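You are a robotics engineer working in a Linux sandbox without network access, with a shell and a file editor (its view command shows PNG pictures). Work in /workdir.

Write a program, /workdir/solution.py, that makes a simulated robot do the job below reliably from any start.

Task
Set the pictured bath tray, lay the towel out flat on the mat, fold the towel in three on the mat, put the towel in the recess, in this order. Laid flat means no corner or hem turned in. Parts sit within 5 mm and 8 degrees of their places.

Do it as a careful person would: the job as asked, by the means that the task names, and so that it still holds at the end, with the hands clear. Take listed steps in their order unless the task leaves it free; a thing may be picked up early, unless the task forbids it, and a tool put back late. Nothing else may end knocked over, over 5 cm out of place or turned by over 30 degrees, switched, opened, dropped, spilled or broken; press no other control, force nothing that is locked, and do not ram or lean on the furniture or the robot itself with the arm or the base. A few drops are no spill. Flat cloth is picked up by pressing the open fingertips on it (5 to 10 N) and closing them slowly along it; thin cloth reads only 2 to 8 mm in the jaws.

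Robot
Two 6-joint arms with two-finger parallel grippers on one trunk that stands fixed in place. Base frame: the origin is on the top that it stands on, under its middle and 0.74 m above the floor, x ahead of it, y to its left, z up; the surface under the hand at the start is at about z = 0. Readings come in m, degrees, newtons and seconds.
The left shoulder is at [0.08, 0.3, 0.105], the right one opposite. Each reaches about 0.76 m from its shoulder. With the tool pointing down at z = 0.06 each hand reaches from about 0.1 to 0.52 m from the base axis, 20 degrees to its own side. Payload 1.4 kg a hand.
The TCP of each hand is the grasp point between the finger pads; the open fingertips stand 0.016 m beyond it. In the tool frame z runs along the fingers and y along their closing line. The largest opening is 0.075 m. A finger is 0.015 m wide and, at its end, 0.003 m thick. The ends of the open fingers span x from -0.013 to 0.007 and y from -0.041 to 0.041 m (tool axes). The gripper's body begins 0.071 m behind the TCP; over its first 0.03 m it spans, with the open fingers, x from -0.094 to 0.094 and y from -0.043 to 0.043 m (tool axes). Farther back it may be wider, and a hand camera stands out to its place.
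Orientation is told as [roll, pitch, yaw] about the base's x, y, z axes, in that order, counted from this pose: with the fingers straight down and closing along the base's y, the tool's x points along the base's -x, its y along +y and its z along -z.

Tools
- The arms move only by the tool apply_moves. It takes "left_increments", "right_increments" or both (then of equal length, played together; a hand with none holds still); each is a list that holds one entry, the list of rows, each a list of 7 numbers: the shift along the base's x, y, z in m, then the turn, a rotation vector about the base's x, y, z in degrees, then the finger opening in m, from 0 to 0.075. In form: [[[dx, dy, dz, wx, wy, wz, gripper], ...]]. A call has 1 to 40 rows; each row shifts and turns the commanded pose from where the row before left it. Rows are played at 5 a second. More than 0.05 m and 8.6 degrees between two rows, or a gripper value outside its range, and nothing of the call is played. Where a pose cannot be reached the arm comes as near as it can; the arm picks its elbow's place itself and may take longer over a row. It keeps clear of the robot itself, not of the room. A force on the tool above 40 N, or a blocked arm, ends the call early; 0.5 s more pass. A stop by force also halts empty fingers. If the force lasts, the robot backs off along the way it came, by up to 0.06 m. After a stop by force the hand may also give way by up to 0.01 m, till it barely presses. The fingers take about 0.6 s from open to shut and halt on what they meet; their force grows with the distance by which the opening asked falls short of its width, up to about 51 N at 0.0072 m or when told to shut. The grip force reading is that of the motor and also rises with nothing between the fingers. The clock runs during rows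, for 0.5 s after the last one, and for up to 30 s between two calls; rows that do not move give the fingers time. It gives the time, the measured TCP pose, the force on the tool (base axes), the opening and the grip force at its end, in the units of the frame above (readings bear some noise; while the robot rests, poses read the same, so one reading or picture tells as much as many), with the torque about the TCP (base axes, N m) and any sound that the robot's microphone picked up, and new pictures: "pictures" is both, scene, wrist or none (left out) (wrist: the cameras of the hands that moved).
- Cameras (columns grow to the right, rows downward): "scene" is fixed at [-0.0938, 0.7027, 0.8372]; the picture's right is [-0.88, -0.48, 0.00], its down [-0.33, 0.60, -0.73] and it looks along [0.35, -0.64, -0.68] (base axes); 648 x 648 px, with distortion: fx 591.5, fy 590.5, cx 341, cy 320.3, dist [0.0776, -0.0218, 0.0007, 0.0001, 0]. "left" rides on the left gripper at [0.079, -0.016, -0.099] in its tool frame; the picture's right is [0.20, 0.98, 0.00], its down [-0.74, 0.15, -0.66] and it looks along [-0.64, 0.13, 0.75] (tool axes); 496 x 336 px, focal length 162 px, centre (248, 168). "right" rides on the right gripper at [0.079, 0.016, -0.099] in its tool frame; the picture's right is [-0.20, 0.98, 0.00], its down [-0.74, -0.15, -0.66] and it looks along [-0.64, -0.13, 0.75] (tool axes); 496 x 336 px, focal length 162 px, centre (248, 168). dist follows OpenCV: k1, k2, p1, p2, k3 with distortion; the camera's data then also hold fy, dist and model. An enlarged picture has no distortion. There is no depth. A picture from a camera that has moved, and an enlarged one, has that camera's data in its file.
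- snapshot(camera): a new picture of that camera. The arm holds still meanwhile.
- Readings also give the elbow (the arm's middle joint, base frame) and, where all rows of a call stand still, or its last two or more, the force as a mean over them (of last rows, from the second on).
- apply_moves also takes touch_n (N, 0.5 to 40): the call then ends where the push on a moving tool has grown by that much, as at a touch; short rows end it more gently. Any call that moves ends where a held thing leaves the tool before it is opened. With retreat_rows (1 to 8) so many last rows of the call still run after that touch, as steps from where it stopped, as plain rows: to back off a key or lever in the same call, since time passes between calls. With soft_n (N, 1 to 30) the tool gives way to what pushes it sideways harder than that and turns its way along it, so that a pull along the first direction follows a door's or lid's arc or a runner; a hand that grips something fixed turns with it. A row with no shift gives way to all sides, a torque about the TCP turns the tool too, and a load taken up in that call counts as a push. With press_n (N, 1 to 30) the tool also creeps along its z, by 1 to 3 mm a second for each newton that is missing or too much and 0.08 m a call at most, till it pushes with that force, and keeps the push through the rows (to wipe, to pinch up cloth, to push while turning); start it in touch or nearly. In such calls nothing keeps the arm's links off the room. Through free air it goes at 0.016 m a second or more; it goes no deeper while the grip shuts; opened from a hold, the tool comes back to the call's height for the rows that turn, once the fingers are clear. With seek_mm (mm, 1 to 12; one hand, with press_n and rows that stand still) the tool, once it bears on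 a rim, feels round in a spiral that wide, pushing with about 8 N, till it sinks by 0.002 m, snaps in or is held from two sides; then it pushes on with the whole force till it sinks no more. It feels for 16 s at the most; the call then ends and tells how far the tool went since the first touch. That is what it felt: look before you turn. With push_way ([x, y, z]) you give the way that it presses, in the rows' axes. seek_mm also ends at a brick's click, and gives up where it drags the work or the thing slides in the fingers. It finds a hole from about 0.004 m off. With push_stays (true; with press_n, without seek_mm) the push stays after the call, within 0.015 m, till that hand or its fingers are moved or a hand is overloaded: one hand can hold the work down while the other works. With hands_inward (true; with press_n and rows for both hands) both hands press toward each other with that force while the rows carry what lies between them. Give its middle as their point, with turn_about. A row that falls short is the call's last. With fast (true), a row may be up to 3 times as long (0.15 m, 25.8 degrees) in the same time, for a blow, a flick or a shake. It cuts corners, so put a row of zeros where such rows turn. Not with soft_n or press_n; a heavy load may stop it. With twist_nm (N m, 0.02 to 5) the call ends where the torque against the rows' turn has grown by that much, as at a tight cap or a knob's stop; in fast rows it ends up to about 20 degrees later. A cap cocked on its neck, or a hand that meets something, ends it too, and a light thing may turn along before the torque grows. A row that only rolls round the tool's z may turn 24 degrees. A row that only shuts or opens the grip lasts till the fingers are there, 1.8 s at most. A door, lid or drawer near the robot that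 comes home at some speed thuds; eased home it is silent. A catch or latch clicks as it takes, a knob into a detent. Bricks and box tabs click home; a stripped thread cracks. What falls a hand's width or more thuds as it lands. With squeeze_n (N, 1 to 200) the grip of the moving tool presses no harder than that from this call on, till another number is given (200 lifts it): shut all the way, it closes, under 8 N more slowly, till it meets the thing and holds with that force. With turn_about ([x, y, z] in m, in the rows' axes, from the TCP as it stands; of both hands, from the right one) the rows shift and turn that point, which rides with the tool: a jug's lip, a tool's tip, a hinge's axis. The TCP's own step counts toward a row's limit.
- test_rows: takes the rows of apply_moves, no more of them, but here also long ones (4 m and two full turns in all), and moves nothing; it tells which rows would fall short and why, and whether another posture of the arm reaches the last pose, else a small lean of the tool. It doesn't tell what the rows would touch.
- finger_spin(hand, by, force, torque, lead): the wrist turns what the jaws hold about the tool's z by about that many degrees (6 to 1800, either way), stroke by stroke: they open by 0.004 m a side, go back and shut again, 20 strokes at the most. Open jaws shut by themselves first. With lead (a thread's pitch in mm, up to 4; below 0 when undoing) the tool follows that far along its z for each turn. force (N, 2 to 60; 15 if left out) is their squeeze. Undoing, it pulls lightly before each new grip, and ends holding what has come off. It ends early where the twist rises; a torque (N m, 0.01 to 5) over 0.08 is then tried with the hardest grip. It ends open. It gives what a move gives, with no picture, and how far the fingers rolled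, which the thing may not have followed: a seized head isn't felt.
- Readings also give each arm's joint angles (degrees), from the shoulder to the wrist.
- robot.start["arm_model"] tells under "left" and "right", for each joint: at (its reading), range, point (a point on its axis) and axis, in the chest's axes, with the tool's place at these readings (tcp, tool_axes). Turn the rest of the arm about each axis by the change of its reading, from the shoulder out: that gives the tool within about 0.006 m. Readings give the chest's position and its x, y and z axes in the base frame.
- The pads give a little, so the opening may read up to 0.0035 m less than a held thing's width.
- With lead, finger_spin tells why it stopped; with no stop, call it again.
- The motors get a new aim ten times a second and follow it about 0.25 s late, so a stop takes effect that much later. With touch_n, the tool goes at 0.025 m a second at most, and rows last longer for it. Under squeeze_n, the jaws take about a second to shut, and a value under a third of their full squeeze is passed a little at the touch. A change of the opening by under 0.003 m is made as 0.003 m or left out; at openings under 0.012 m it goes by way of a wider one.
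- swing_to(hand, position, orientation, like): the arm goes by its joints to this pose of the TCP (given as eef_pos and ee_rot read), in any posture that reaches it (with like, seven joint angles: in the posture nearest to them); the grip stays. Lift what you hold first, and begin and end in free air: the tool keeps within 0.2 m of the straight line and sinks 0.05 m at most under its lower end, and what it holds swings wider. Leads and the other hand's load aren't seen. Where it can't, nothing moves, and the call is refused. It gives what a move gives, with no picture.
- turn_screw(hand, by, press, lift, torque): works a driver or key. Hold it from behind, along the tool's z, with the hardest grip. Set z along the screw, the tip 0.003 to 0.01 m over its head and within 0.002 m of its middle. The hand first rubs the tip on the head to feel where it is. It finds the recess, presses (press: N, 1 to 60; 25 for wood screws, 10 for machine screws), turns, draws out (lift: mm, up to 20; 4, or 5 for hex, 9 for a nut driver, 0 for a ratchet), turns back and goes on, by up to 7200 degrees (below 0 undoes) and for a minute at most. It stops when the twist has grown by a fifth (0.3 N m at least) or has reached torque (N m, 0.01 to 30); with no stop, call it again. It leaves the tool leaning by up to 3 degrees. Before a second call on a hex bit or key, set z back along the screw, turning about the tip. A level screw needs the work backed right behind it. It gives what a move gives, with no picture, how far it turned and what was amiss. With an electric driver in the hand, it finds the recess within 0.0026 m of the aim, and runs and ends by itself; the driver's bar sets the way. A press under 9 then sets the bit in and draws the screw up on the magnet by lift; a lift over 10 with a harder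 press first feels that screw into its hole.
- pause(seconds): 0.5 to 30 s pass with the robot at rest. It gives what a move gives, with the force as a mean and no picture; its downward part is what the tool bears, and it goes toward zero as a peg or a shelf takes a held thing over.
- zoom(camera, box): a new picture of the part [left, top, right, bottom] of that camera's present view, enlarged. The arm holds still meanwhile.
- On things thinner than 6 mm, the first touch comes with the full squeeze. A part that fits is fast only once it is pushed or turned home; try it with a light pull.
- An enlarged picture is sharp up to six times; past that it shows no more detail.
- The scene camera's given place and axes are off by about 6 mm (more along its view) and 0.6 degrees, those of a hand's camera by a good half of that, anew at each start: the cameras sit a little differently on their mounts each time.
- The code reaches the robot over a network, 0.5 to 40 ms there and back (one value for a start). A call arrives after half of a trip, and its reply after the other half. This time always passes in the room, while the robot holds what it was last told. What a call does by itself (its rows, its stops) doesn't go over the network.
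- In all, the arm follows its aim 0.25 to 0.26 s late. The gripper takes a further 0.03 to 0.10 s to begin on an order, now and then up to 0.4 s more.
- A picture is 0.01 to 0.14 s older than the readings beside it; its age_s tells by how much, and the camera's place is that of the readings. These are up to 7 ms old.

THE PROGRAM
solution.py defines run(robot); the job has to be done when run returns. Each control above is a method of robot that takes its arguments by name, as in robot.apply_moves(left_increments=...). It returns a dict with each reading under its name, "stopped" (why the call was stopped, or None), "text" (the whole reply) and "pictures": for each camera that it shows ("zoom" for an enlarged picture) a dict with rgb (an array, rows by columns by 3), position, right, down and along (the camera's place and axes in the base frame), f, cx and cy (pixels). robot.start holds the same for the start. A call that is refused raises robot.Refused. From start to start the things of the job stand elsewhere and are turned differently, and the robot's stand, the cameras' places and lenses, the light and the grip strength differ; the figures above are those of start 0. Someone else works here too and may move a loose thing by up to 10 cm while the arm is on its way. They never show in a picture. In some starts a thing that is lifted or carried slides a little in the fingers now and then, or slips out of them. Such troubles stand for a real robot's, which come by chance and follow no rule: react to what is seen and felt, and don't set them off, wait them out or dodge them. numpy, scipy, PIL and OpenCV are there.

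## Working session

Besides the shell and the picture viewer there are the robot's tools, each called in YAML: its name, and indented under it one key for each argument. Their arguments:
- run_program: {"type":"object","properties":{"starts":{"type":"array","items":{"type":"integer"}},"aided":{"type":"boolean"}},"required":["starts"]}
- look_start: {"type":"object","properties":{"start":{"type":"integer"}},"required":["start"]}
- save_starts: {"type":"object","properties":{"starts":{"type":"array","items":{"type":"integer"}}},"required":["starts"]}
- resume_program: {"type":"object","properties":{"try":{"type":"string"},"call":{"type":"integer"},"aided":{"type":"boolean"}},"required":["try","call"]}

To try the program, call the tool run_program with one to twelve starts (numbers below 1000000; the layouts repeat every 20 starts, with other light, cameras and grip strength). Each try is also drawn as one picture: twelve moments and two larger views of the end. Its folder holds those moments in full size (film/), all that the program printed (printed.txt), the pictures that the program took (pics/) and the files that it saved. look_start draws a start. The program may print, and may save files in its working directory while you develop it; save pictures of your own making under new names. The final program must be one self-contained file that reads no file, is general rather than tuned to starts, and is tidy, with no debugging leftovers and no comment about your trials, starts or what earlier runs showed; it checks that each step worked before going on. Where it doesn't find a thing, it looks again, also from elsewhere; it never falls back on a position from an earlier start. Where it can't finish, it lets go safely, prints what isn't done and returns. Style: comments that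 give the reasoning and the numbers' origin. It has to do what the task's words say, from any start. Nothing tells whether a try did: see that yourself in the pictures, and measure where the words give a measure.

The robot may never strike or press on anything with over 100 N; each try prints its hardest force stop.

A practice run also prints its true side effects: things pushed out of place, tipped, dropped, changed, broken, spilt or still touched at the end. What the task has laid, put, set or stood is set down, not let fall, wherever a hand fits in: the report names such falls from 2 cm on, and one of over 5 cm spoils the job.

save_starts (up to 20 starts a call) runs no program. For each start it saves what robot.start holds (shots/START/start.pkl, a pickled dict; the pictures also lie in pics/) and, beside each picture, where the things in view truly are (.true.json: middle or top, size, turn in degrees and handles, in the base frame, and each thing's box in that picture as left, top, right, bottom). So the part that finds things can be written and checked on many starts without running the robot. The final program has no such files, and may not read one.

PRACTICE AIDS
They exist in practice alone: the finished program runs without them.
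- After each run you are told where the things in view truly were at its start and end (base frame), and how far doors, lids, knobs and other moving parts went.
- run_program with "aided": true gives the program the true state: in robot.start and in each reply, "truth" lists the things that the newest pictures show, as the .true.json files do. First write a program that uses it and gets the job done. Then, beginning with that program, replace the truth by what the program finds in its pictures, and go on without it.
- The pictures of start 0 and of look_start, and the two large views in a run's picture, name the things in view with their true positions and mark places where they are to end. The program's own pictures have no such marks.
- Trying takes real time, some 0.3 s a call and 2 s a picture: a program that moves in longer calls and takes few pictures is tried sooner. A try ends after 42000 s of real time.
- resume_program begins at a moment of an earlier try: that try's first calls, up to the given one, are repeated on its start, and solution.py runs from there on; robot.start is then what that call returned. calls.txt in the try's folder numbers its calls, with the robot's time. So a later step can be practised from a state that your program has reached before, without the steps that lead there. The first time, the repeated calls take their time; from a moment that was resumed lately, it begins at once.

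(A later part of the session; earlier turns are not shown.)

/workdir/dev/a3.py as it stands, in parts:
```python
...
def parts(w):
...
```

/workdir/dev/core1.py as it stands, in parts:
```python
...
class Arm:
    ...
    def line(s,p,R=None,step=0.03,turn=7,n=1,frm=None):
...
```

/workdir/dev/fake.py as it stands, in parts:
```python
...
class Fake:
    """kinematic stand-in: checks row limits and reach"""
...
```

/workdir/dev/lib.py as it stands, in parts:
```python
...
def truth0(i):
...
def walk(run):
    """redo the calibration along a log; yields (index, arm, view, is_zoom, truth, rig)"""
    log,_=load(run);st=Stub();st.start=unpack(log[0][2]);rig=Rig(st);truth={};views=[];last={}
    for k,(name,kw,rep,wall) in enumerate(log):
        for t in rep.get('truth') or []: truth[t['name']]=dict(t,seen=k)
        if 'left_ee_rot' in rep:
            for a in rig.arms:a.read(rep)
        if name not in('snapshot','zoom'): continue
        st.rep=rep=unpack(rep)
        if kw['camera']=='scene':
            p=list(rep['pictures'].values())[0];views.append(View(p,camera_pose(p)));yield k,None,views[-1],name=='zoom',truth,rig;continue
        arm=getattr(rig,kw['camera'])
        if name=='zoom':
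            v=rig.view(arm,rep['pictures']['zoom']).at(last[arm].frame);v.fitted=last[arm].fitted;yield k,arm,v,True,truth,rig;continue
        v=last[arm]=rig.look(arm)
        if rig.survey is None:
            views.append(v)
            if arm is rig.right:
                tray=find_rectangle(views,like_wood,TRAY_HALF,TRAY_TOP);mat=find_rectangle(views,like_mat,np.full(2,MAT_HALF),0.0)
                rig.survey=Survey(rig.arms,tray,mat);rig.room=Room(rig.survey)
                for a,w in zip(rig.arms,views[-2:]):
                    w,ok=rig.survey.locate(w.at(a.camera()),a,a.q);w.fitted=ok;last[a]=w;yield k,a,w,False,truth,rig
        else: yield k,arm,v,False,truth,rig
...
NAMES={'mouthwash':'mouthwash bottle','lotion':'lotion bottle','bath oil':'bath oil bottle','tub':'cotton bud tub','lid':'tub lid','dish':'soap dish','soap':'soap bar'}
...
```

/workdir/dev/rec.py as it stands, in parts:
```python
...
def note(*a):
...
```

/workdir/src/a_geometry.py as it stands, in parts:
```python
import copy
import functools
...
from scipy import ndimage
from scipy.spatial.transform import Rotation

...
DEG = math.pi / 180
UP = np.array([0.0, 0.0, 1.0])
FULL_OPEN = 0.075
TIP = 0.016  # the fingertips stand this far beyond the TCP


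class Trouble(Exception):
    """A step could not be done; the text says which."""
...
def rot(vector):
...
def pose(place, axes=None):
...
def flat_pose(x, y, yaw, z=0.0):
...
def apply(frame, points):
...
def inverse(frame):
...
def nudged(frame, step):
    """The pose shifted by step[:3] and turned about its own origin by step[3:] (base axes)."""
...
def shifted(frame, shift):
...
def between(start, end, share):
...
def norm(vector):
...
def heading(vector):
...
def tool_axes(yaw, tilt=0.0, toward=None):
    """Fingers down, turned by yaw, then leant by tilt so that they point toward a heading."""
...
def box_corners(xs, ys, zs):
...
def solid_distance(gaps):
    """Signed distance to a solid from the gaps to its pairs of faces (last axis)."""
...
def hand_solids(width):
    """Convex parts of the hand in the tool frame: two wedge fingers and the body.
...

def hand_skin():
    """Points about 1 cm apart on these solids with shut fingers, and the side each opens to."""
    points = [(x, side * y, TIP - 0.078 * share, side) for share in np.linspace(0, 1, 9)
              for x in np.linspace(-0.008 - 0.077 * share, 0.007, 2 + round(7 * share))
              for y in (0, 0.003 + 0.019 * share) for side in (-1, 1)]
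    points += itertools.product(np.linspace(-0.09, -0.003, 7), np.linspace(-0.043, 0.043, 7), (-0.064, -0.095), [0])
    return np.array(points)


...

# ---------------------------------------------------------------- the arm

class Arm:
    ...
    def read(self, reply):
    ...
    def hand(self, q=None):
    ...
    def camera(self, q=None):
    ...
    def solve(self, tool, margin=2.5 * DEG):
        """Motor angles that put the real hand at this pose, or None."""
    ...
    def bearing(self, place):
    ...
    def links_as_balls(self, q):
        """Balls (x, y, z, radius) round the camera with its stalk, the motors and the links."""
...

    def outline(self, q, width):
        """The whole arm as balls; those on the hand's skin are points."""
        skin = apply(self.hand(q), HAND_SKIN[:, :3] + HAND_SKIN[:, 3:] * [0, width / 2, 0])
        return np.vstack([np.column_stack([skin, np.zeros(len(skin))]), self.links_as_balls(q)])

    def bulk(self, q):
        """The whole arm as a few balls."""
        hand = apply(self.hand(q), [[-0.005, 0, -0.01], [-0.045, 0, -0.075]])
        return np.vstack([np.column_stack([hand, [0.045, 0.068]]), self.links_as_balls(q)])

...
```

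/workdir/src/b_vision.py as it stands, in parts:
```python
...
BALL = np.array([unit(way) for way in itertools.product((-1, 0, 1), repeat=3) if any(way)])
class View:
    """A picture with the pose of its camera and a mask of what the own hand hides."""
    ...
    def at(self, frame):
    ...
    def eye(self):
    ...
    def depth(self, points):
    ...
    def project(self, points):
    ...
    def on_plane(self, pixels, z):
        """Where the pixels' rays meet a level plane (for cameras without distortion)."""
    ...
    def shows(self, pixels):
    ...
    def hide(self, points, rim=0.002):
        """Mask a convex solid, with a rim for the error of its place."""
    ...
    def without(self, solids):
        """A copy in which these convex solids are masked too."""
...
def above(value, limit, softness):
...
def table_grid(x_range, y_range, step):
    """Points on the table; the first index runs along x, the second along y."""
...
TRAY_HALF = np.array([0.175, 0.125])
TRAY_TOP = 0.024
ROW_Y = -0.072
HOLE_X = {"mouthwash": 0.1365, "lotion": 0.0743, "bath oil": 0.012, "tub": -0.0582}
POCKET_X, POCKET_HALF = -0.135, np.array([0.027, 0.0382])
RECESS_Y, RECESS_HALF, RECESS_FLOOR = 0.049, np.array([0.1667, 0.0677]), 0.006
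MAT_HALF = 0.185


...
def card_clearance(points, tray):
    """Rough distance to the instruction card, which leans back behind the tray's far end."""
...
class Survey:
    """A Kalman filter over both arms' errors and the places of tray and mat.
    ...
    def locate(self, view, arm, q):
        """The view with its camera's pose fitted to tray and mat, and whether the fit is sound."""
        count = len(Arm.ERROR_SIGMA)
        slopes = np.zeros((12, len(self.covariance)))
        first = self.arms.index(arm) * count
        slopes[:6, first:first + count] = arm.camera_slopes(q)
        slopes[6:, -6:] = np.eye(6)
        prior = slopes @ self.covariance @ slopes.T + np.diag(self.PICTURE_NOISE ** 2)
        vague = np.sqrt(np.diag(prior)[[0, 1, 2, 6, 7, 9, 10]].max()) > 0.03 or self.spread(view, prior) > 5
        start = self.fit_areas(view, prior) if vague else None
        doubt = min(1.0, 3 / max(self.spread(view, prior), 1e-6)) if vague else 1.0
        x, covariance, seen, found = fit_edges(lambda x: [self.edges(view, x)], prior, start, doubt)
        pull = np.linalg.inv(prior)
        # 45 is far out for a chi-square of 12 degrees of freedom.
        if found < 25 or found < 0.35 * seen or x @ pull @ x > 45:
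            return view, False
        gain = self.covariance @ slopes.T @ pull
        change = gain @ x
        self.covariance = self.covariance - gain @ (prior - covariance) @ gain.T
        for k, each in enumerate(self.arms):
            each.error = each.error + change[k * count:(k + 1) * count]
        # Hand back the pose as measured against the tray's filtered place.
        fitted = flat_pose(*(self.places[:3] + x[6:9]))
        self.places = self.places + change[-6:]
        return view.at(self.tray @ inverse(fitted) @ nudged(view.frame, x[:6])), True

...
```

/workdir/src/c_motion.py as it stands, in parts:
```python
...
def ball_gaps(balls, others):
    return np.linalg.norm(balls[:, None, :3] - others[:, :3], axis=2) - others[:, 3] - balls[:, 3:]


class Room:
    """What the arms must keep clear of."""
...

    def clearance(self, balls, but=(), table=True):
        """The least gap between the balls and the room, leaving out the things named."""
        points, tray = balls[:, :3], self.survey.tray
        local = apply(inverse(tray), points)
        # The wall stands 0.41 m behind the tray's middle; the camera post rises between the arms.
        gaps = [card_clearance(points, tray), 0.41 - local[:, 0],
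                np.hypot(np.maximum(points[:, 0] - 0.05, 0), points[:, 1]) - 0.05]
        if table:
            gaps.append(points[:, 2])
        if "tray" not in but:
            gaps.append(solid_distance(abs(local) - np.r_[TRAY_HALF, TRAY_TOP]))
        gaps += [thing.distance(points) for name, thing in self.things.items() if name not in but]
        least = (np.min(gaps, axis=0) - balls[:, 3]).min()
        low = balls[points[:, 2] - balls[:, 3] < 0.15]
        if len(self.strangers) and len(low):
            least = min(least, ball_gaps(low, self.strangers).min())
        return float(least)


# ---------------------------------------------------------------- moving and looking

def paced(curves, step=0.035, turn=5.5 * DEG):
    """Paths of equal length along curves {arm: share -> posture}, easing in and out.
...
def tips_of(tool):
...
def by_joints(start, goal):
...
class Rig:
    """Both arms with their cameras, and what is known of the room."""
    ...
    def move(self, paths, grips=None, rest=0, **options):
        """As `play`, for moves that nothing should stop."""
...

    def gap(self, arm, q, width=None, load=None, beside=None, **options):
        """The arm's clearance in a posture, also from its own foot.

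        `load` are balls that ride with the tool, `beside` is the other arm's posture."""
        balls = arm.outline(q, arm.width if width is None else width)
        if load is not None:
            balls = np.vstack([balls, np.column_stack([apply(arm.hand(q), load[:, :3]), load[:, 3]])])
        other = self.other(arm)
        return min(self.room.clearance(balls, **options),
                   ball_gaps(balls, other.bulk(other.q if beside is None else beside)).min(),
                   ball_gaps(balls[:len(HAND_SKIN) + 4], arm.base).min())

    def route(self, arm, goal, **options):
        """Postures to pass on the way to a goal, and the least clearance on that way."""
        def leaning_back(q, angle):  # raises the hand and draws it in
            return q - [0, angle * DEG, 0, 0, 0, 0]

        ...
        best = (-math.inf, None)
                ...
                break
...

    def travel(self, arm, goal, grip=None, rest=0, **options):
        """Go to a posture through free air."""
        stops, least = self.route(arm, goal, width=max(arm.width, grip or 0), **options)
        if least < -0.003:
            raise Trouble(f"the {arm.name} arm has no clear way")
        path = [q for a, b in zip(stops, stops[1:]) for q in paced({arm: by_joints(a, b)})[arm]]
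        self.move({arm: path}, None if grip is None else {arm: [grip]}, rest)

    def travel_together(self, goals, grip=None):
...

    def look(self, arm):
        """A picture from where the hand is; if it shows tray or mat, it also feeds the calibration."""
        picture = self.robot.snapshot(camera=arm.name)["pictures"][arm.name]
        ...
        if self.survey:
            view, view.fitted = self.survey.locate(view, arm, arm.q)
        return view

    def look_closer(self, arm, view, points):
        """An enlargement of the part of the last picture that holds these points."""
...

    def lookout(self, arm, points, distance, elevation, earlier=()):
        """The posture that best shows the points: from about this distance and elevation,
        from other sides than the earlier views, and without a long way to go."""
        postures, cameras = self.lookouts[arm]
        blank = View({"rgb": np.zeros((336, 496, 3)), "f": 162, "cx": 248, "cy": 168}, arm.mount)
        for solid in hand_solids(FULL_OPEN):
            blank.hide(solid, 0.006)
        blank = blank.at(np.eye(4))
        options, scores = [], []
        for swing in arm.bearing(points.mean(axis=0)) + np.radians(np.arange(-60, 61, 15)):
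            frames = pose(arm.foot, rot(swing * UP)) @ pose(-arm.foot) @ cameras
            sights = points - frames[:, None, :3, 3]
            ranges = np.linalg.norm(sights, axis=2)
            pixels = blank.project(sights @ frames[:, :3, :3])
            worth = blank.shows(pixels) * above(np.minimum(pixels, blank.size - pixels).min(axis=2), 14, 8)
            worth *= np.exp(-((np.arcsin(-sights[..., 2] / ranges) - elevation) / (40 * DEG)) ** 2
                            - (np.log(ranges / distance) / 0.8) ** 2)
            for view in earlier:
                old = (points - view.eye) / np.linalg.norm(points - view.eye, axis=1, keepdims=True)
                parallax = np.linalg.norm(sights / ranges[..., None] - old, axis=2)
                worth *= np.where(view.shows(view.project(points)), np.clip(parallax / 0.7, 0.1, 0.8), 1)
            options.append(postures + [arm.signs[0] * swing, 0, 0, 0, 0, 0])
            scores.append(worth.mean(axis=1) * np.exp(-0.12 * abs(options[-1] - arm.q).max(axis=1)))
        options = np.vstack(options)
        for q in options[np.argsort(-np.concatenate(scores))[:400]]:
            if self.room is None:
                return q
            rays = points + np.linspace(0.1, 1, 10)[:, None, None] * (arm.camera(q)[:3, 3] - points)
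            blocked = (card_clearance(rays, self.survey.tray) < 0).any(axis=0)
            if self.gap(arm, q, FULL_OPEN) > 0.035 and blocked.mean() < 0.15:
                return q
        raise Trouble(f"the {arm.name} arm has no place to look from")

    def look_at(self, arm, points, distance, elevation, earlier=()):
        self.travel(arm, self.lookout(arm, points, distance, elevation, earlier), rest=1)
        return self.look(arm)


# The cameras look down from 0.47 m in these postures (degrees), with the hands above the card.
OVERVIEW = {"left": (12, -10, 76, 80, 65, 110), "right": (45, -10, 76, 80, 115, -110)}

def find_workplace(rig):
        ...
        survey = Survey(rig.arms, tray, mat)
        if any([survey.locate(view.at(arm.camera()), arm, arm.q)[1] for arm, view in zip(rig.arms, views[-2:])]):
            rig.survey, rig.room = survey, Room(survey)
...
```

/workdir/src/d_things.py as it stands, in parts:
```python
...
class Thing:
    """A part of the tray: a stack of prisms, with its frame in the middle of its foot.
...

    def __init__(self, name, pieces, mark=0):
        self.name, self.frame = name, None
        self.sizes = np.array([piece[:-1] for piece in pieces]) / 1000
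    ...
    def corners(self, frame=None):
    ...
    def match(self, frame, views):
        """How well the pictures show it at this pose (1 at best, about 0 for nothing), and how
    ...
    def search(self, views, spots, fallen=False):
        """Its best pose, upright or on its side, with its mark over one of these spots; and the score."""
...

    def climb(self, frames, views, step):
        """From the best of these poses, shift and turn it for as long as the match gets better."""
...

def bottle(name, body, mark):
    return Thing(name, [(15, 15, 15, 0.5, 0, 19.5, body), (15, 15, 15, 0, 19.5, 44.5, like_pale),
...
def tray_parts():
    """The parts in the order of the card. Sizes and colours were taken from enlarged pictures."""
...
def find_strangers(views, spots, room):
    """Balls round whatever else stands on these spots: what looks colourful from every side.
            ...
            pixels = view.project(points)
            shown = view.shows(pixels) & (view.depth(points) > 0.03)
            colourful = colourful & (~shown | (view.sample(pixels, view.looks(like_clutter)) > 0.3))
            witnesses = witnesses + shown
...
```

View /workdir/v/s.png

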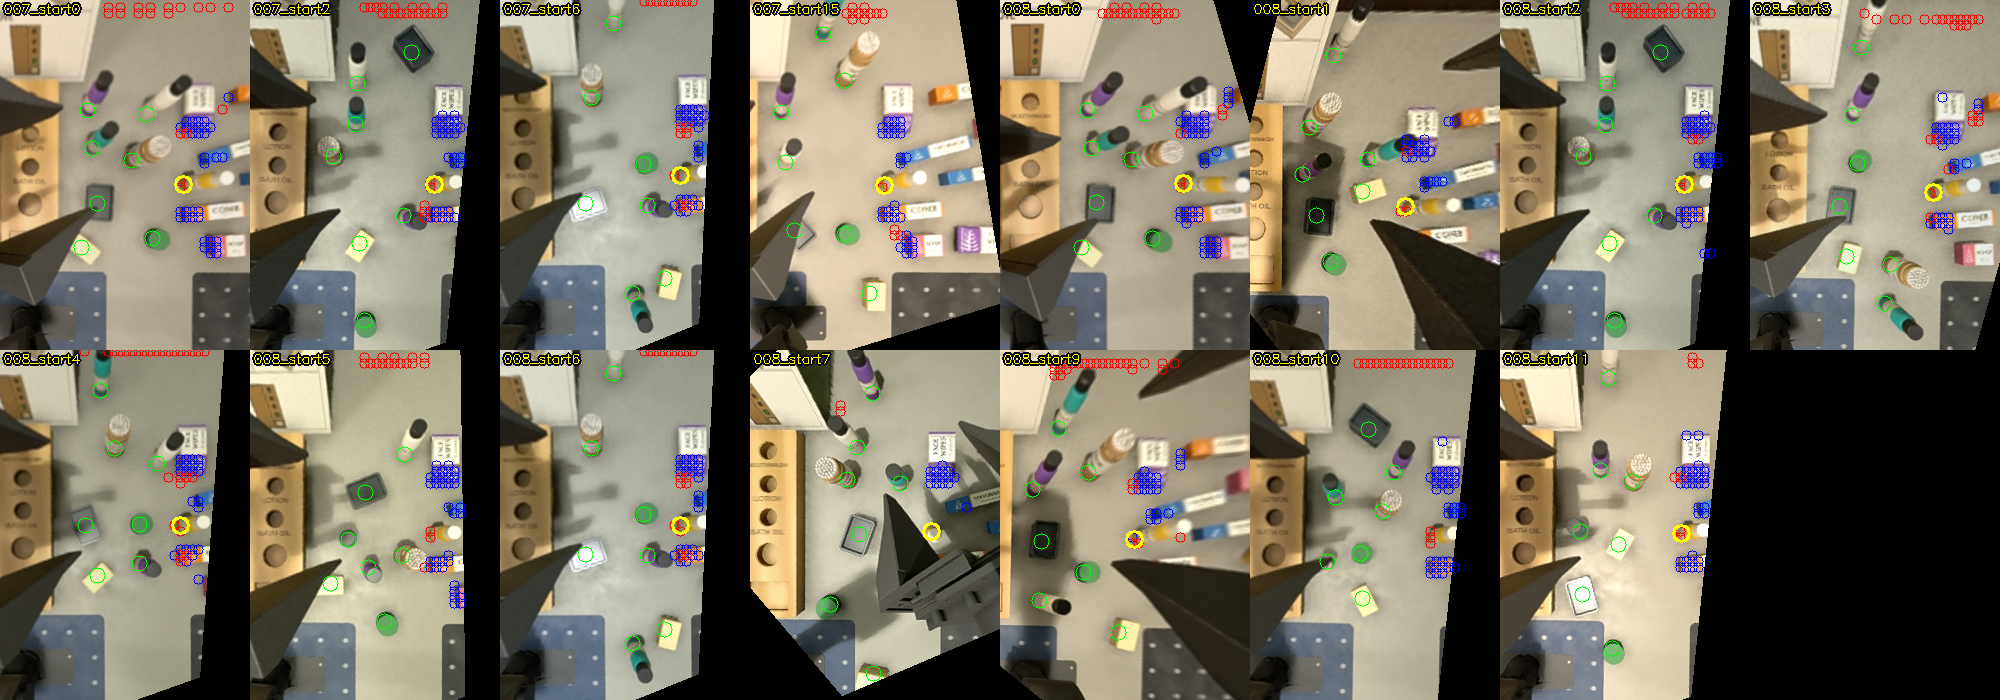

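```bash
cd /workdir; python3 - <<'E'
p='/workdir/src/d_things.py';s=open(p).read()
s=s.replace('''            shown = view.shows(pixels) & (view.depth(points) > 0.03)
            colourful''','''            behind = apply(inverse(room.survey.tray), view.on_plane(pixels, 0.0))
            shown = view.shows(pixels) & (view.depth(points) > 0.03) & (behind[:, 0] < WALL_X - 0.02)
            colourful''')
s=s.replace('''    def __init__(self, name, pieces, mark=0):
        self.name, self.frame = name, None''','''    def __init__(self, name, pieces, mark=0):
        self.name, self.frame = name, None''')
a=s.index("    def climb(self, frames, views, step):");b=s.index("def bottle(")
s=s[:a]+'''    def climb(self, frames, views, step, axes=None):
        """From the best of these poses, shift it along the first two axes (else the base's) and
        turn it about the third for as long as the match gets better."""
        first, second, third = (np.eye(3) if axes is None else axes).T
        best = (frames[0], -math.inf)
        for _ in range(7):
            better = max(((frame, self.match(frame, views)[0]) for frame in frames), key=lambda entry: entry[1])
            if better[1] <= best[1]:
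                break
            best, mark = better, apply(better[0], self.mark)
            frames = [shifted(best[0], step * way) for way in (first, -first, second, -second)]
            if not self.round or abs(best[0][:3, 2] @ third) < 0.5:
                frames += [pose(mark, rot(side * 25 * step * third)) @ pose(-mark) @ best[0] for side in (-1, 1)]
        return best


'''+s[b:]
open(p,'w').write(s)

p='/workdir/src/b_vision.py';s=open(p).read()
s=s.replace('''MAT_HALF = 0.185
''','''WALL_X = 0.41  # the wall behind the tray
MAT_HALF = 0.185
''')
open(p,'w').write(s)

p='/workdir/src/a_geometry.py';s=open(p).read()
a=s.index("def hand_skin():");b=s.index("# ---------------------------------------------------------------- the arm")
s=s[:a]+'''# Points about 1 cm apart on these solids: on a finger whose inner face is y = 0, and on the body.
FINGER_SKIN = np.array([(x, y, TIP - 0.078 * share) for share in np.linspace(0, 1, 9)
                        for x in np.linspace(-0.008 - 0.077 * share, 0.007, 2 + round(7 * share))
                        for y in (0, 0.003 + 0.019 * share)])
BODY_SKIN = box_corners(np.linspace(-0.09, -0.003, 7), np.linspace(-0.043, 0.043, 7), (-0.064, -0.095))


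def as_balls(points):
    return np.column_stack([points, np.zeros(len(points))])


'''+s[b:]
a=s.index("    def outline(self, q, width):");b=s.index("    def bulk(self, q):")
s=s[:a]+s[b:]
open(p,'w').write(s)

p='/workdir/src/c_motion.py';s=open(p).read()
a=s.index("    def clearance(self, balls");b=s.index("# ---------------------------------------------------------------- moving and looking")
s=s[:a]+'''    def clearance(self, balls, but=()):
        """The least gap between the balls and the room, leaving out the things named."""
        points, tray = balls[:, :3], self.survey.tray
        local = apply(inverse(tray), points)
        # The scene camera's post rises between the arms.
        gaps = [card_clearance(points, tray), WALL_X - local[:, 0],
                np.hypot(np.maximum(points[:, 0] - 0.05, 0), points[:, 1]) - 0.05]
        if "table" not in but:
            gaps.append(points[:, 2])
        if "tray" not in but:
            gaps.append(solid_distance(abs(local) - np.r_[TRAY_HALF, TRAY_TOP]))
        least = (np.min(gaps, axis=0) - balls[:, 3]).min()
        low = balls[points[:, 2] - balls[:, 3] < 0.14]
        if len(low):
            reach = low[:, :3].min(axis=0) - 0.11, low[:, :3].max(axis=0) + 0.11
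            for name, thing in self.things.items():
                if name not in but and (thing.middle > reach[0]).all() and (thing.middle < reach[1]).all():
                    least = min(least, (thing.distance(low[:, :3]) - low[:, 3]).min())
            strangers = self.strangers[((self.strangers[:, :3] > reach[0]) & (self.strangers[:, :3] < reach[1])).all(axis=1)]
            if len(strangers):
                least = min(least, ball_gaps(low, strangers).min())
        return float(least)


'''+s[b:]
s=s.replace('''    return np.linalg.norm(balls[:, None, :3] - others[:, :3], axis=2) - others[:, 3] - balls[:, 3:]''','''    return cdist(balls[:, :3], others[:, :3]) - others[:, 3] - balls[:, 3:]''')
a=s.index("    def gap(self, arm, q");b=s.index("    def route(self")
s=s[:a]+'''    def gap(self, arm, q, width=None, load=(), beside=None, near=()):
        """The arm's clearance in a posture, also from its own foot and the other arm.

        `load` are points that ride with the tool, `beside` is the other arm's posture, and
        `near` names what fingers and load are meant to come close to."""
        tool, other, links = arm.hand(q), self.other(arm), arm.links_as_balls(q)
        finger = FINGER_SKIN + [0, (arm.width if width is None else width) / 2, 0]
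        fingers = as_balls(apply(tool, np.vstack([finger, finger * [1, -1, 1], *load])))
        body = np.vstack([as_balls(apply(tool, BODY_SKIN)), links])
        return min(self.room.clearance(fingers, near), self.room.clearance(body),
                   ball_gaps(np.vstack([fingers, body[:-8]]), arm.base).min(),
                   ball_gaps(np.vstack([fingers, body]), other.bulk(other.q if beside is None else beside)).min())

'''+s[b:]
s=s.replace('''    def look(self, arm):
        """A picture from where the hand is; if it shows tray or mat, it also feeds the calibration."""''','''    def look(self, arm, covers=()):
        """A picture from where the hand is; if it shows tray or mat, it also feeds the calibration.

        `covers` are convex solids that may hide these, besides the room's things."""''')
s=s.replace('''            view, view.fitted = self.survey.locate(view, arm, arm.q)
        return view''','''            covers = [*covers, *(thing.corners() for thing in self.room.things.values())]
            view.frame, view.fitted = self.survey.locate(view.without(covers), arm, arm.q)
        return view''')
a=s.index("    def lookout(self");b=s.index("# The cameras look down from")
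s=s[:a]+'''    def lookout(self, arm, points, distance, elevation, earlier=()):
        """The posture that best shows the points: from about this distance and elevation,
        from other sides than the earlier views, and without a long way to go."""
        postures, cameras = self.lookouts[arm]
        blank = View({"rgb": np.zeros((336, 496, 3)), "f": 162, "cx": 248, "cy": 168}, arm.mount)
        for solid in hand_solids(AJAR):
            blank.hide(solid, 0.008)
        blank = blank.at(np.eye(4))
        options, scores = [], []
        for swing in arm.bearing(points.mean(axis=0)) + np.radians(np.arange(-60, 61, 15)):
            frames = pose(arm.foot, rot(swing * UP)) @ pose(-arm.foot) @ cameras
            sights = points - frames[:, None, :3, 3]
            ranges = np.linalg.norm(sights, axis=2)
            pixels = blank.project(sights @ frames[:, :3, :3])
            shown = blank.shows(pixels) * above(np.minimum(pixels, blank.size - pixels).min(axis=2), 14, 8)
            worth = shown * np.exp(-((np.arcsin(-sights[..., 2] / ranges) - elevation) / (35 * DEG)) ** 2
                                   - (np.log(ranges / distance) / 0.8) ** 2)
            novelty = 1.0
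            for view in earlier:
                old = (points - view.eye) / np.linalg.norm(points - view.eye, axis=1, keepdims=True)
                parallax = np.linalg.norm(sights / ranges[..., None] - old, axis=2)
                novelty = np.where(view.shows(view.project(points)), 0.6 * np.minimum(novelty, parallax / 0.6 + 0.05), novelty)
            options.append(postures + [arm.signs[0] * swing, 0, 0, 0, 0, 0])
            scores.append((worth * novelty).mean(axis=1) * shown.mean(axis=1)
                          * np.exp(-0.12 * abs(options[-1] - arm.q).max(axis=1)))
        options, scores, other = np.vstack(options), np.concatenate(scores), self.other(arm)
        best = (0.0, None)
        for k in np.argsort(-scores)[:400]:
            if scores[k] <= best[0]:
                break
            if self.gap(arm, options[k], FULL_OPEN) > 0.035:
                rays = points + np.linspace(0.1, 1, 12)[:, None, None] * (arm.camera(options[k])[:3, 3] - points)
                blocked = (card_clearance(rays, self.survey.tray) < 0).any(axis=0)
                arms = np.vstack([other.bulk(other.q), arm.links_as_balls(options[k])[6:]])
                blocked |= (ball_gaps(as_balls(rays.reshape(-1, 3)), arms) < 0.005).reshape(12, len(points), -1).any(axis=(0, 2))
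                best = max(best, (scores[k] * (1 - blocked.mean()) ** 3, k), key=lambda entry: entry[0])
        if best[1] is None:
            raise Trouble(f"the {arm.name} arm has no place to look from")
        return options[best[1]]

    def look_at(self, arm, points, distance, elevation, earlier=()):
        self.travel(arm, self.lookout(arm, points, distance, elevation, earlier), AJAR, rest=1)
        return self.look(arm)


'''+s[b:]
s=s.replace('''        stops, least = self.route(arm, goal, width=max(arm.width, grip or 0), **options)
        if least < -0.003:
            raise Trouble(f"the {arm.name} arm has no clear way")
        path = [q for a, b in zip(stops, stops[1:]) for q in paced({arm: by_joints(a, b)})[arm]]
        self.move({arm: path}, None if grip is None else {arm: [grip]}, rest)''','''        stops, least = self.route(arm, goal, width=max(arm.width, grip or 0), **options)
        if least < -0.003:
            raise Trouble(f"the {arm.name} arm has no clear way")
        path = [q for a, b in zip(stops, stops[1:]) for q in paced({arm: by_joints(a, b)})[arm]]
        # The fingers wait till the hand has left whatever it stood over.
        self.move({arm: path}, None if grip is None else {arm: [arm.grip] * (len(path) // 2) + [grip] * 3}, rest)''')
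s=s.replace("survey.locate(view.at(arm.camera()), arm, arm.q)[1]","survey.locate(view.at(arm.camera()), arm, arm.q)[1]")
open(p,'w').write(s)

p='/workdir/src/b_vision.py';s=open(p).read()
s=s.replace('''        """The view with its camera's pose fitted to tray and mat, and whether the fit is sound."""''','''        """The camera's pose as fitted to tray and mat, and whether the fit is sound."""''')
s=s.replace("            return view, False\n","            return view.frame, False\n").replace("return view.at(self.tray @ inverse(fitted) @ nudged(view.frame, x[:6])), True","return self.tray @ inverse(fitted) @ nudged(view.frame, x[:6]), True")
open(p,'w').write(s)
p='/workdir/src/a_geometry.py';s=open(p).read()
s=s.replace("from scipy.spatial.transform","from scipy.spatial.distance import cdist\nfrom scipy.spatial.transform").replace("FULL_OPEN = 0.075\n","FULL_OPEN = 0.075\nAJAR = 0.014  # nearly shut fingers hide least from the camera; below 0.012 they move slowly\n")
open(p,'w').write(s)
p='/workdir/dev/lib.py';s=open(p).read()
s=s.replace("w,ok=rig.survey.locate(w.at(a.camera()),a,a.q);w.fitted=ok","w=w.at(a.camera());w.frame,w.fitted=rig.survey.locate(w,a,a.q)");open(p,'w').write(s)
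E
cat > src/e_tray.py <<'E'


# ---------------------------------------------------------------- setting the tray

SURE = 0.85  # a score of `Thing.confirm` that the right thing nearly always passes
SQUEEZE = 12  # newtons: many times any part's weight, and gentle enough for the card tub
HOLE_FLOOR, POCKET_FLOOR, DISH_FLOOR, TUB_SHOULDER = 0.006, 0.016, 0.008, 0.064
# How high above its foot each part is held: the tall ones at the TCP, the flat ones at the
# fingertips, which then stay above the table and above the rim of what receives them.
HOLD_HEIGHT = {"mouthwash": 0.052, "lotion": 0.052, "bath oil": 0.052, "tub": 0.046,
               "lid": 0.004, "dish": 0.008, "soap": 0.008}

Reach = collections.namedtuple("Reach", "cost tool hover opening")


def holds(thing):
    """Ways to hold a part, grouped by what stays the same when it is turned into its place.

    Each is the tool's pose in the part's frame; the fingers lean only about their closing line."""
    groups = {}
    for spin in range(0, 360, 12 if thing.round else 90):
        across = 0 if thing.round else spin % 180
        width = 2 * thing.half[1 if across == 0 else 0]
        for tilt in range(-56, 57, 7) if width < 0.06 else ():
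            axes = tool_axes(spin * DEG, tilt * DEG)
            pad = [0, 0, 0] if thing.height > 0.04 else [0.006 * np.clip(tilt / 14, -1, 1), 0, TIP]
            groups.setdefault((tilt, width), []).append(pose(HOLD_HEIGHT[thing.name] * UP - axes @ pad, axes))
    return groups


def strain(arm, q):
    """A cost for postures near a joint's limit or with the wrist turned far."""
    margins = np.minimum(q - arm.limits[:, 0], arm.limits[:, 1] - q)
    margins[2] = q[2] - 28 * DEG
    return float(np.maximum(1 - margins / (15 * DEG), 0).sum() + abs(q[4] - 90 * DEG) / 3 + abs(q[5]) / 8)


class TraySetter:
    """Finds the loose parts and puts each into its place with the arm on the tray's side."""

    def __init__(self, rig):
        self.rig, self.room = rig, rig.room
        self.arm = min(rig.arms, key=lambda arm: norm(arm.foot[:2] - rig.survey.tray[:2, 3]))
        self.parts = {thing.name: thing for thing in tray_parts()}
        self.placed = []

    def seat(self, thing):
        """Where a part belongs, the height of the rim round that place, and what it rests on."""
        tray = self.rig.survey.tray
        if thing.name in HOLE_X:
            return tray @ pose([HOLE_X[thing.name], ROW_Y, HOLE_FLOOR]), TRAY_TOP, "tray"
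        if thing.name == "dish":
            return tray @ flat_pose(POCKET_X, ROW_Y, 90 * DEG, POCKET_FLOOR), TRAY_TOP, "tray"
        base, floor = (self.parts["tub"], TUB_SHOULDER) if thing.name == "lid" else (self.parts["dish"], DISH_FLOOR)
        x, y, z = base.frame[:3, 3]
        return flat_pose(x, y, heading(base.frame[:3, 0]), z + floor), z + base.height, base.name

    # -- finding

    def spots(self, wide):
        """Where loose parts may be: beside the tray, or else anywhere within the arm's reach."""
        tray, arm = self.rig.survey.tray, self.arm
        spots = apply(tray, table_grid((-0.36, 0.36), (-0.6, 0.3) if wide else (-0.44, -0.135), 0.006).reshape(-1, 3))
        local, from_foot = apply(inverse(tray), spots), spots[:, :2] - arm.foot[:2]
        on_tray = (abs(local[:, :2]) < TRAY_HALF).all(axis=1)
        in_recess = (abs(local[:, :2] - [0, RECESS_Y]) < RECESS_HALF).all(axis=1)
        spots[:, 2] = np.select([in_recess, on_tray], [RECESS_FLOOR, TRAY_TOP])
        on_foot_plate = (abs(from_foot) < [0.06, 0.115]).all(axis=1)
        return spots[~on_foot_plate & (np.linalg.norm(from_foot, axis=1) < 0.72) & (card_clearance(spots, tray) > 0.01)]

    def take_stock(self, wanted):
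        """Find the parts that are still loose, from new sides and farther round till `wanted` is sure."""
        loose = [name for name in ("lid", "mouthwash", "bath oil", "tub", "lotion", "soap", "dish")
                 if name not in self.placed]  # the most distinct ones first
        views = []
        for count in range(1, 9):
            spots = self.spots(wide=count > 4)
            views.append(self.rig.look_at(self.arm, spots[::len(spots) // 70], 0.35, 70 * DEG, views[-4:]))
            if count < 3:
                continue
            found = {name: self.parts[name] for name in self.placed}
            for thing in (self.parts[name] for name in loose):
                rest = [view.without([other.corners() for other in found.values()]) for view in views[-4:]]
                free = spots[np.all([other.distance(spots) > 0.012 for other in found.values()] + [spots[:, 2] > -1], axis=0)]
                frame, score = thing.search(rest, free)
                if score < SURE and thing.height > 0.04:
                    frame, score = max((frame, score), thing.search(rest, free, fallen=True), key=lambda entry: entry[1])
                note('stock', count, thing.name, round(score, 2), err(self.rig, thing, frame))
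                if score > SURE:
                    thing.frame, found[thing.name] = frame, thing
            self.room.things = found
            self.room.strangers = find_strangers(views[-4:], self.spots(wide=True), self.room)
            if len(found) == len(self.parts) or (wanted.name in found and count > 3):
                return
        raise Trouble(f"the {wanted.name} was not found")

    def inspect(self, thing, frame):
        """A whole and an enlarged picture of a part at about this pose; the rest is masked in the second."""
        view = self.rig.look(self.arm, [thing.corners(frame)])
        close = self.rig.look_closer(self.arm, view, (thing.corners(frame)[::5, None] + 0.018 * BALL[::5]).reshape(-1, 3))
        distance = norm(apply(frame, thing.height / 2 * UP) - view.eye)
        return view, close.without([other.corners() for other in self.room.things.values()
                                    if other is not thing and norm(other.middle - view.eye) < distance - 0.03])

    def others_moved(self, view, thing):
        """Whether a loose part is missing from a place that the picture shows well."""
        for other in self.room.things.values():
            if other is not thing and other.name not in self.placed and norm(other.middle - view.eye) < 0.4:
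                clear = view.without([each.corners() for each in self.room.things.values() if each is not other])
                score, shown = other.match(other.frame, [clear])
                if shown > 0.8 and other.climb([other.frame], [clear], 0.004)[1] < 0.12:
                    note('moved?', other.name, score, err(self.rig, other, other.frame))
                    return True
        return False

    # -- planning

    def reach(self, thing, frame, hold, width, near, inserting=False):
        """The best straight way between a hover and a hold on a part at this pose, or None."""
        rig, arm, tool = self.rig, self.arm, frame @ hold
        q = arm.solve(tool, 4 * DEG)
        if q is None or abs(tool[2, 1]) > 0.15 or (inserting and arm.solve(shifted(tool, 0.035 * UP)) is None):
            return None
        load = [apply(inverse(hold), thing.skin)]
        rise = max(thing.corners(frame)[:, 2].max() + 0.02 - tips_of(tool)[2], 0.06)
        best = None
        for back in (UP, UP - tool[:3, 2], -tool[:3, 2])[:1 if tool[2, 2] < -0.99 else 3]:
            hover = shifted(tool, rise * back / max(back[2], 0.3))
            way = [arm.solve(between(tool, hover, share)) for share in (0, 0.35, 0.7, 1)]
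            if any(q is None for q in way):
                continue
            for slack in (0.016, 0.009) if inserting else (0.03, 0.018):
                opening = min(width + slack, FULL_OPEN)
                gap = min(rig.gap(arm, q, opening, load, near=(*near, thing.name)) for q in way)
                cost = (strain(arm, way[0]) + strain(arm, way[-1])) / 2 + 0.3 * (back is not UP)
                cost += 2.5 * max(1 - gap / 0.018, 0) ** 2 + 0.4 * (slack in (0.009, 0.018))
                if gap > 0.002 and (best is None or cost < best.cost):
                    best = Reach(cost, tool, hover, opening)
                if gap > 0.015:
                    return best
        return best

    def best_reach(self, thing, options, width, near, inserting=False):
        """The cheapest reach among (pose of the part, hold) options; the least strained are tried first."""
        postures = [(self.arm.solve(frame @ hold, 4 * DEG), frame, hold) for frame, hold in options]
        ranked = sorted(((strain(self.arm, q), frame, hold) for q, frame, hold in postures if q is not None),
                        key=lambda entry: entry[0])
        best = None
        for least, frame, hold in ranked:
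            if best and least > best.cost:
                break
            reach = self.reach(thing, frame, hold, width, near, inserting)
            if reach and (best is None or reach.cost < best.cost):
                best = reach
        return best

    def plan_setting(self, thing, hold, width, goal, support):
        turns = np.radians(range(0, 360, 12 if thing.round else 180))
        return self.best_reach(thing, [(goal @ flat_pose(0, 0, turn), hold) for turn in turns],
                               width, ("table", "tray", support), inserting=True)

    def plan_picking(self, thing, goal, support):
        """The best reach for the part among those that can also set it down at the goal, and its width."""
        near = ("table",) if thing.corners()[:, 2].min() < 0.003 else ("table", "tray", "tub", "dish")
        best = (math.inf, None, None)
        for (tilt, width), group in sorted(holds(thing).items(), key=lambda entry: abs(entry[0][0])):
            cost = abs(tilt) / 45 + 0.5 * (width > 2 * thing.half[1])
            picking = cost < best[0] and self.best_reach(thing, [(thing.frame, hold) for hold in group], width, near)
            if picking and cost + picking.cost < best[0]:
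                setting = self.plan_setting(thing, group[0], width, goal, support)
                if setting and cost + picking.cost + setting.cost < best[0]:
                    best = (cost + picking.cost + setting.cost, picking, width)
        return best[1:]
E
sed -i 's/^import copy$/import collections\nimport copy/' src/a_geometry.py
cd dev; cat > t9.py <<'E'
from fake import *
import lib
class S: pass
for i in range(20):
    rig=Rig(Fake(i));T=truth0(i);rec=np.array(T['recess']['top'][:2])
    rig.survey=Survey(rig.arms,np.r_[rec+[0,-.049],0],np.r_[rec+[.005,.271],0]);rig.room=Room(rig.survey);rig.left.q=np.radians([40,-10,76,80,90,0])
    ts=TraySetter(rig);sh=rec+np.array([.339-.355,-.614+.186]);rig.room.strangers=np.array([[*sh,z,.018] for z in(.03,.055,.078)])
    for n,th in ts.parts.items():
        t=T.get(NAMES[n])
        if t: th.frame=flat_pose(*t['centre'][:2],t['yaw']*DEG);rig.room.things[n]=th
    out=[];t0=time.time()
    for n,th in ts.parts.items():
        if th.frame is None: out.append(n+' ?');th.frame=ts.seat(th)[0];continue
        goal,rim,sup=ts.seat(th);r,w=ts.plan_picking(th,goal,sup);rr=norm(th.frame[:2,3]-rig.right.foot[:2])
        if r is None: out.append(f'{n[:3]} r{rr:.2f} NONE')
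        else:
            s=ts.plan_setting(th,inverse(th.frame)@r.tool,w,goal,sup)
            out.append(f"{n[:3]} r{rr:.2f} t{math.asin(-r.tool[2,0])/DEG:.0f} {r.cost:.1f}/{s.cost:.1f}")
        th.frame=goal
    print(i,'|'.join(out),round(time.time()-t0))
E
python3 t9.py
```

```text
0 mou r0.37 t14 0.1/0.0|lot r0.48 t21 0.0/0.0|bat r0.44 t14 0.1/0.0|tub r0.39 t7 0.1/0.0|lid r0.30 t7 0.0/0.1|dis r0.28 t-0 0.1/1.3|soa r0.19 t-0 0.2/0.4 3
1 mou r0.37 t14 0.0/0.0|lot r0.54 t35 0.2/0.0|bat r0.30 t14 0.0/0.1|tub r0.39 t7 0.2/0.0|lid r0.16 t-0 0.1/0.3|dis r0.23 t-0 0.0/1.3|soa r0.31 t-0 0.1/0.3 4
2 mou r0.42 t14 0.0/0.0|lot r0.50 t28 0.0/0.0|bat r0.33 t14 0.0/0.0|tub r0.35 t7 0.0/0.0|lid r0.18 t7 0.0/0.1|dis r0.60 NONE|soa r0.23 t-0 0.0/0.4 2
3 mou r0.23 t14 0.1/0.0|lot r0.59 t49 0.4/0.0|bat r0.46 t21 0.0/0.0|tub r0.27 t7 0.0/0.0|lid r0.37 t7 0.0/0.1|dis r0.28 t-0 0.0/1.3|soa r0.21 t-0 0.1/0.4 3
4 mou r0.57 t35 1.0/0.0|lot r0.49 t21 0.0/0.0|bat r0.31 t14 0.0/0.0|tub r0.47 t21 0.0/0.0|lid r0.37 t-0 0.1/0.3|dis r0.31 t-0 0.2/1.3|soa r0.23 t-0 0.0/0.4 6
5 mou r0.31 t14 0.1/0.0|lot r0.51 t28 0.0/0.0|bat r0.28 t14 0.1/0.0|tub r0.35 t7 0.0/0.0|lid r0.24 t7 0.0/0.1|dis r0.40 t-0 0.3/1.3|soa r0.21 t-0 0.1/0.4 5
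6 mou r0.22 t14 0.0/0.0|lot r0.61 t49 0.7/0.0|bat r0.33 t14 0.0/0.0|tub r0.46 t14 0.1/0.0|lid r0.39 t7 0.2/0.1|dis r0.26 t-0 0.1/1.3|soa r0.29 t-0 0.1/0.4 5
7 mou r0.45 t14 0.1/0.0|lot r0.48 t21 0.0/0.0|bat r0.59 t42 0.1/0.0|tub r0.41 t14 0.0/0.0|lid r0.17 t7 0.0/0.1|dis r0.32 t-0 0.0/1.3|soa r0.20 t-0 0.0/0.4 3
8 mou r0.27 t14 0.0/0.0|lot r0.48 t21 0.0/0.0|bat r0.26 t14 0.0/0.0|tub r0.54 t28 0.2/0.0|lid r0.37 t7 0.1/0.1|dis r0.38 t-0 0.8/1.3|soa r0.22 t-0 0.1/0.4 4
9 mou r0.50 t21 0.4/0.0|lot r0.15 t14 0.1/0.1|bat r0.37 t14 0.0/0.1|tub r0.43 t14 0.0/0.1|lid r0.24 t7 0.0/0.1|dis r0.27 t-0 0.0/1.2|soa r0.21 t-0 0.1/0.2 6
10 mou r0.37 t14 0.0/0.0|lot r0.25 t14 0.0/0.0|bat r0.47 t21 0.0/0.0|tub r0.39 t7 0.1/0.0|lid r0.30 t7 0.0/0.1|dis r0.52 t-35 1.1/0.7|soa r0.24 t-0 0.1/0.4 3
11 mou r0.30 t14 0.0/0.0|lot r0.61 t49 0.2/0.0|bat r0.43 t21 0.3/0.0|tub r0.44 t14 0.0/0.0|lid r0.18 t7 0.0/0.1|dis r0.19 t-35 0.5/0.7|soa r0.32 t-0 0.0/0.4 5
12 mou r0.39 t14 0.0/0.0|lot r0.47 t21 0.0/0.0|bat r0.28 t14 0.0/0.0|tub r0.48 t21 0.0/0.0|lid r0.28 t7 0.0/0.1|dis r0.31 t7 1.1/1.4|soa r0.22 t-0 0.4/0.4 4
13 mou r0.45 t14 0.1/0.0|lot r0.19 t14 0.0/0.0|bat r0.18 t14 0.0/0.0|tub r0.40 t7 0.1/0.0|lid r0.30 t7 0.0/0.1|dis r0.28 t7 0.0/1.8|soa r0.18 t-0 0.1/0.8 4
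14 mou r0.40 t14 0.0/0.0|lot r0.35 t14 0.1/0.0|bat r0.50 t21 0.1/0.0|tub r0.18 t7 0.0/0.0|lid r0.25 t7 0.0/0.1|dis r0.30 t-0 0.1/1.3|soa r0.18 t-0 0.1/0.4 4
15 mou r0.59 t42 0.0/0.0|lot r0.32 t14 0.0/0.1|bat r0.42 t14 0.0/0.1|tub r0.51 t28 0.0/0.0|lid r0.23 t7 0.0/0.1|dis r0.19 t-0 0.1/1.2|soa r0.20 t-0 0.1/0.2 4
16 mou r0.54 t35 0.1/0.0|lot r0.42 t14 0.0/0.0|bat r0.39 t14 0.1/0.0|tub r0.29 t7 0.0/0.0|lid r0.34 t7 0.0/0.1|dis r0.30 t-0 0.1/1.3|soa r0.21 t-0 0.1/0.4 3
17 mou r0.54 t35 0.2/0.0|lot r0.48 t21 0.0/0.0|bat r0.61 t49 0.1/0.0|tub r0.36 t7 0.1/0.0|lid r0.20 t7 0.0/0.1|dis r0.20 t-35 1.1/0.7|soa r0.28 t-0 0.1/0.4 4
18 mou r0.23 t14 0.0/0.0|lot r0.53 t28 0.1/0.0|bat r0.35 t14 0.0/0.0|tub r0.33 t7 0.0/0.0|lid r0.43 t7 0.0/0.1|dis r0.20 t-0 0.1/1.3|soa r0.17 t-0 0.1/0.4 4
19 mou r0.36 t14 0.3/0.1|lot r0.28 t14 0.0/0.1|bat r0.38 t14 0.0/0.1|tub r0.51 t28 0.0/0.0|lid r0.22 t7 0.0/0.1|dis r0.32 t-0 0.0/1.2|soa r0.21 t-0 0.1/0.3 6
```

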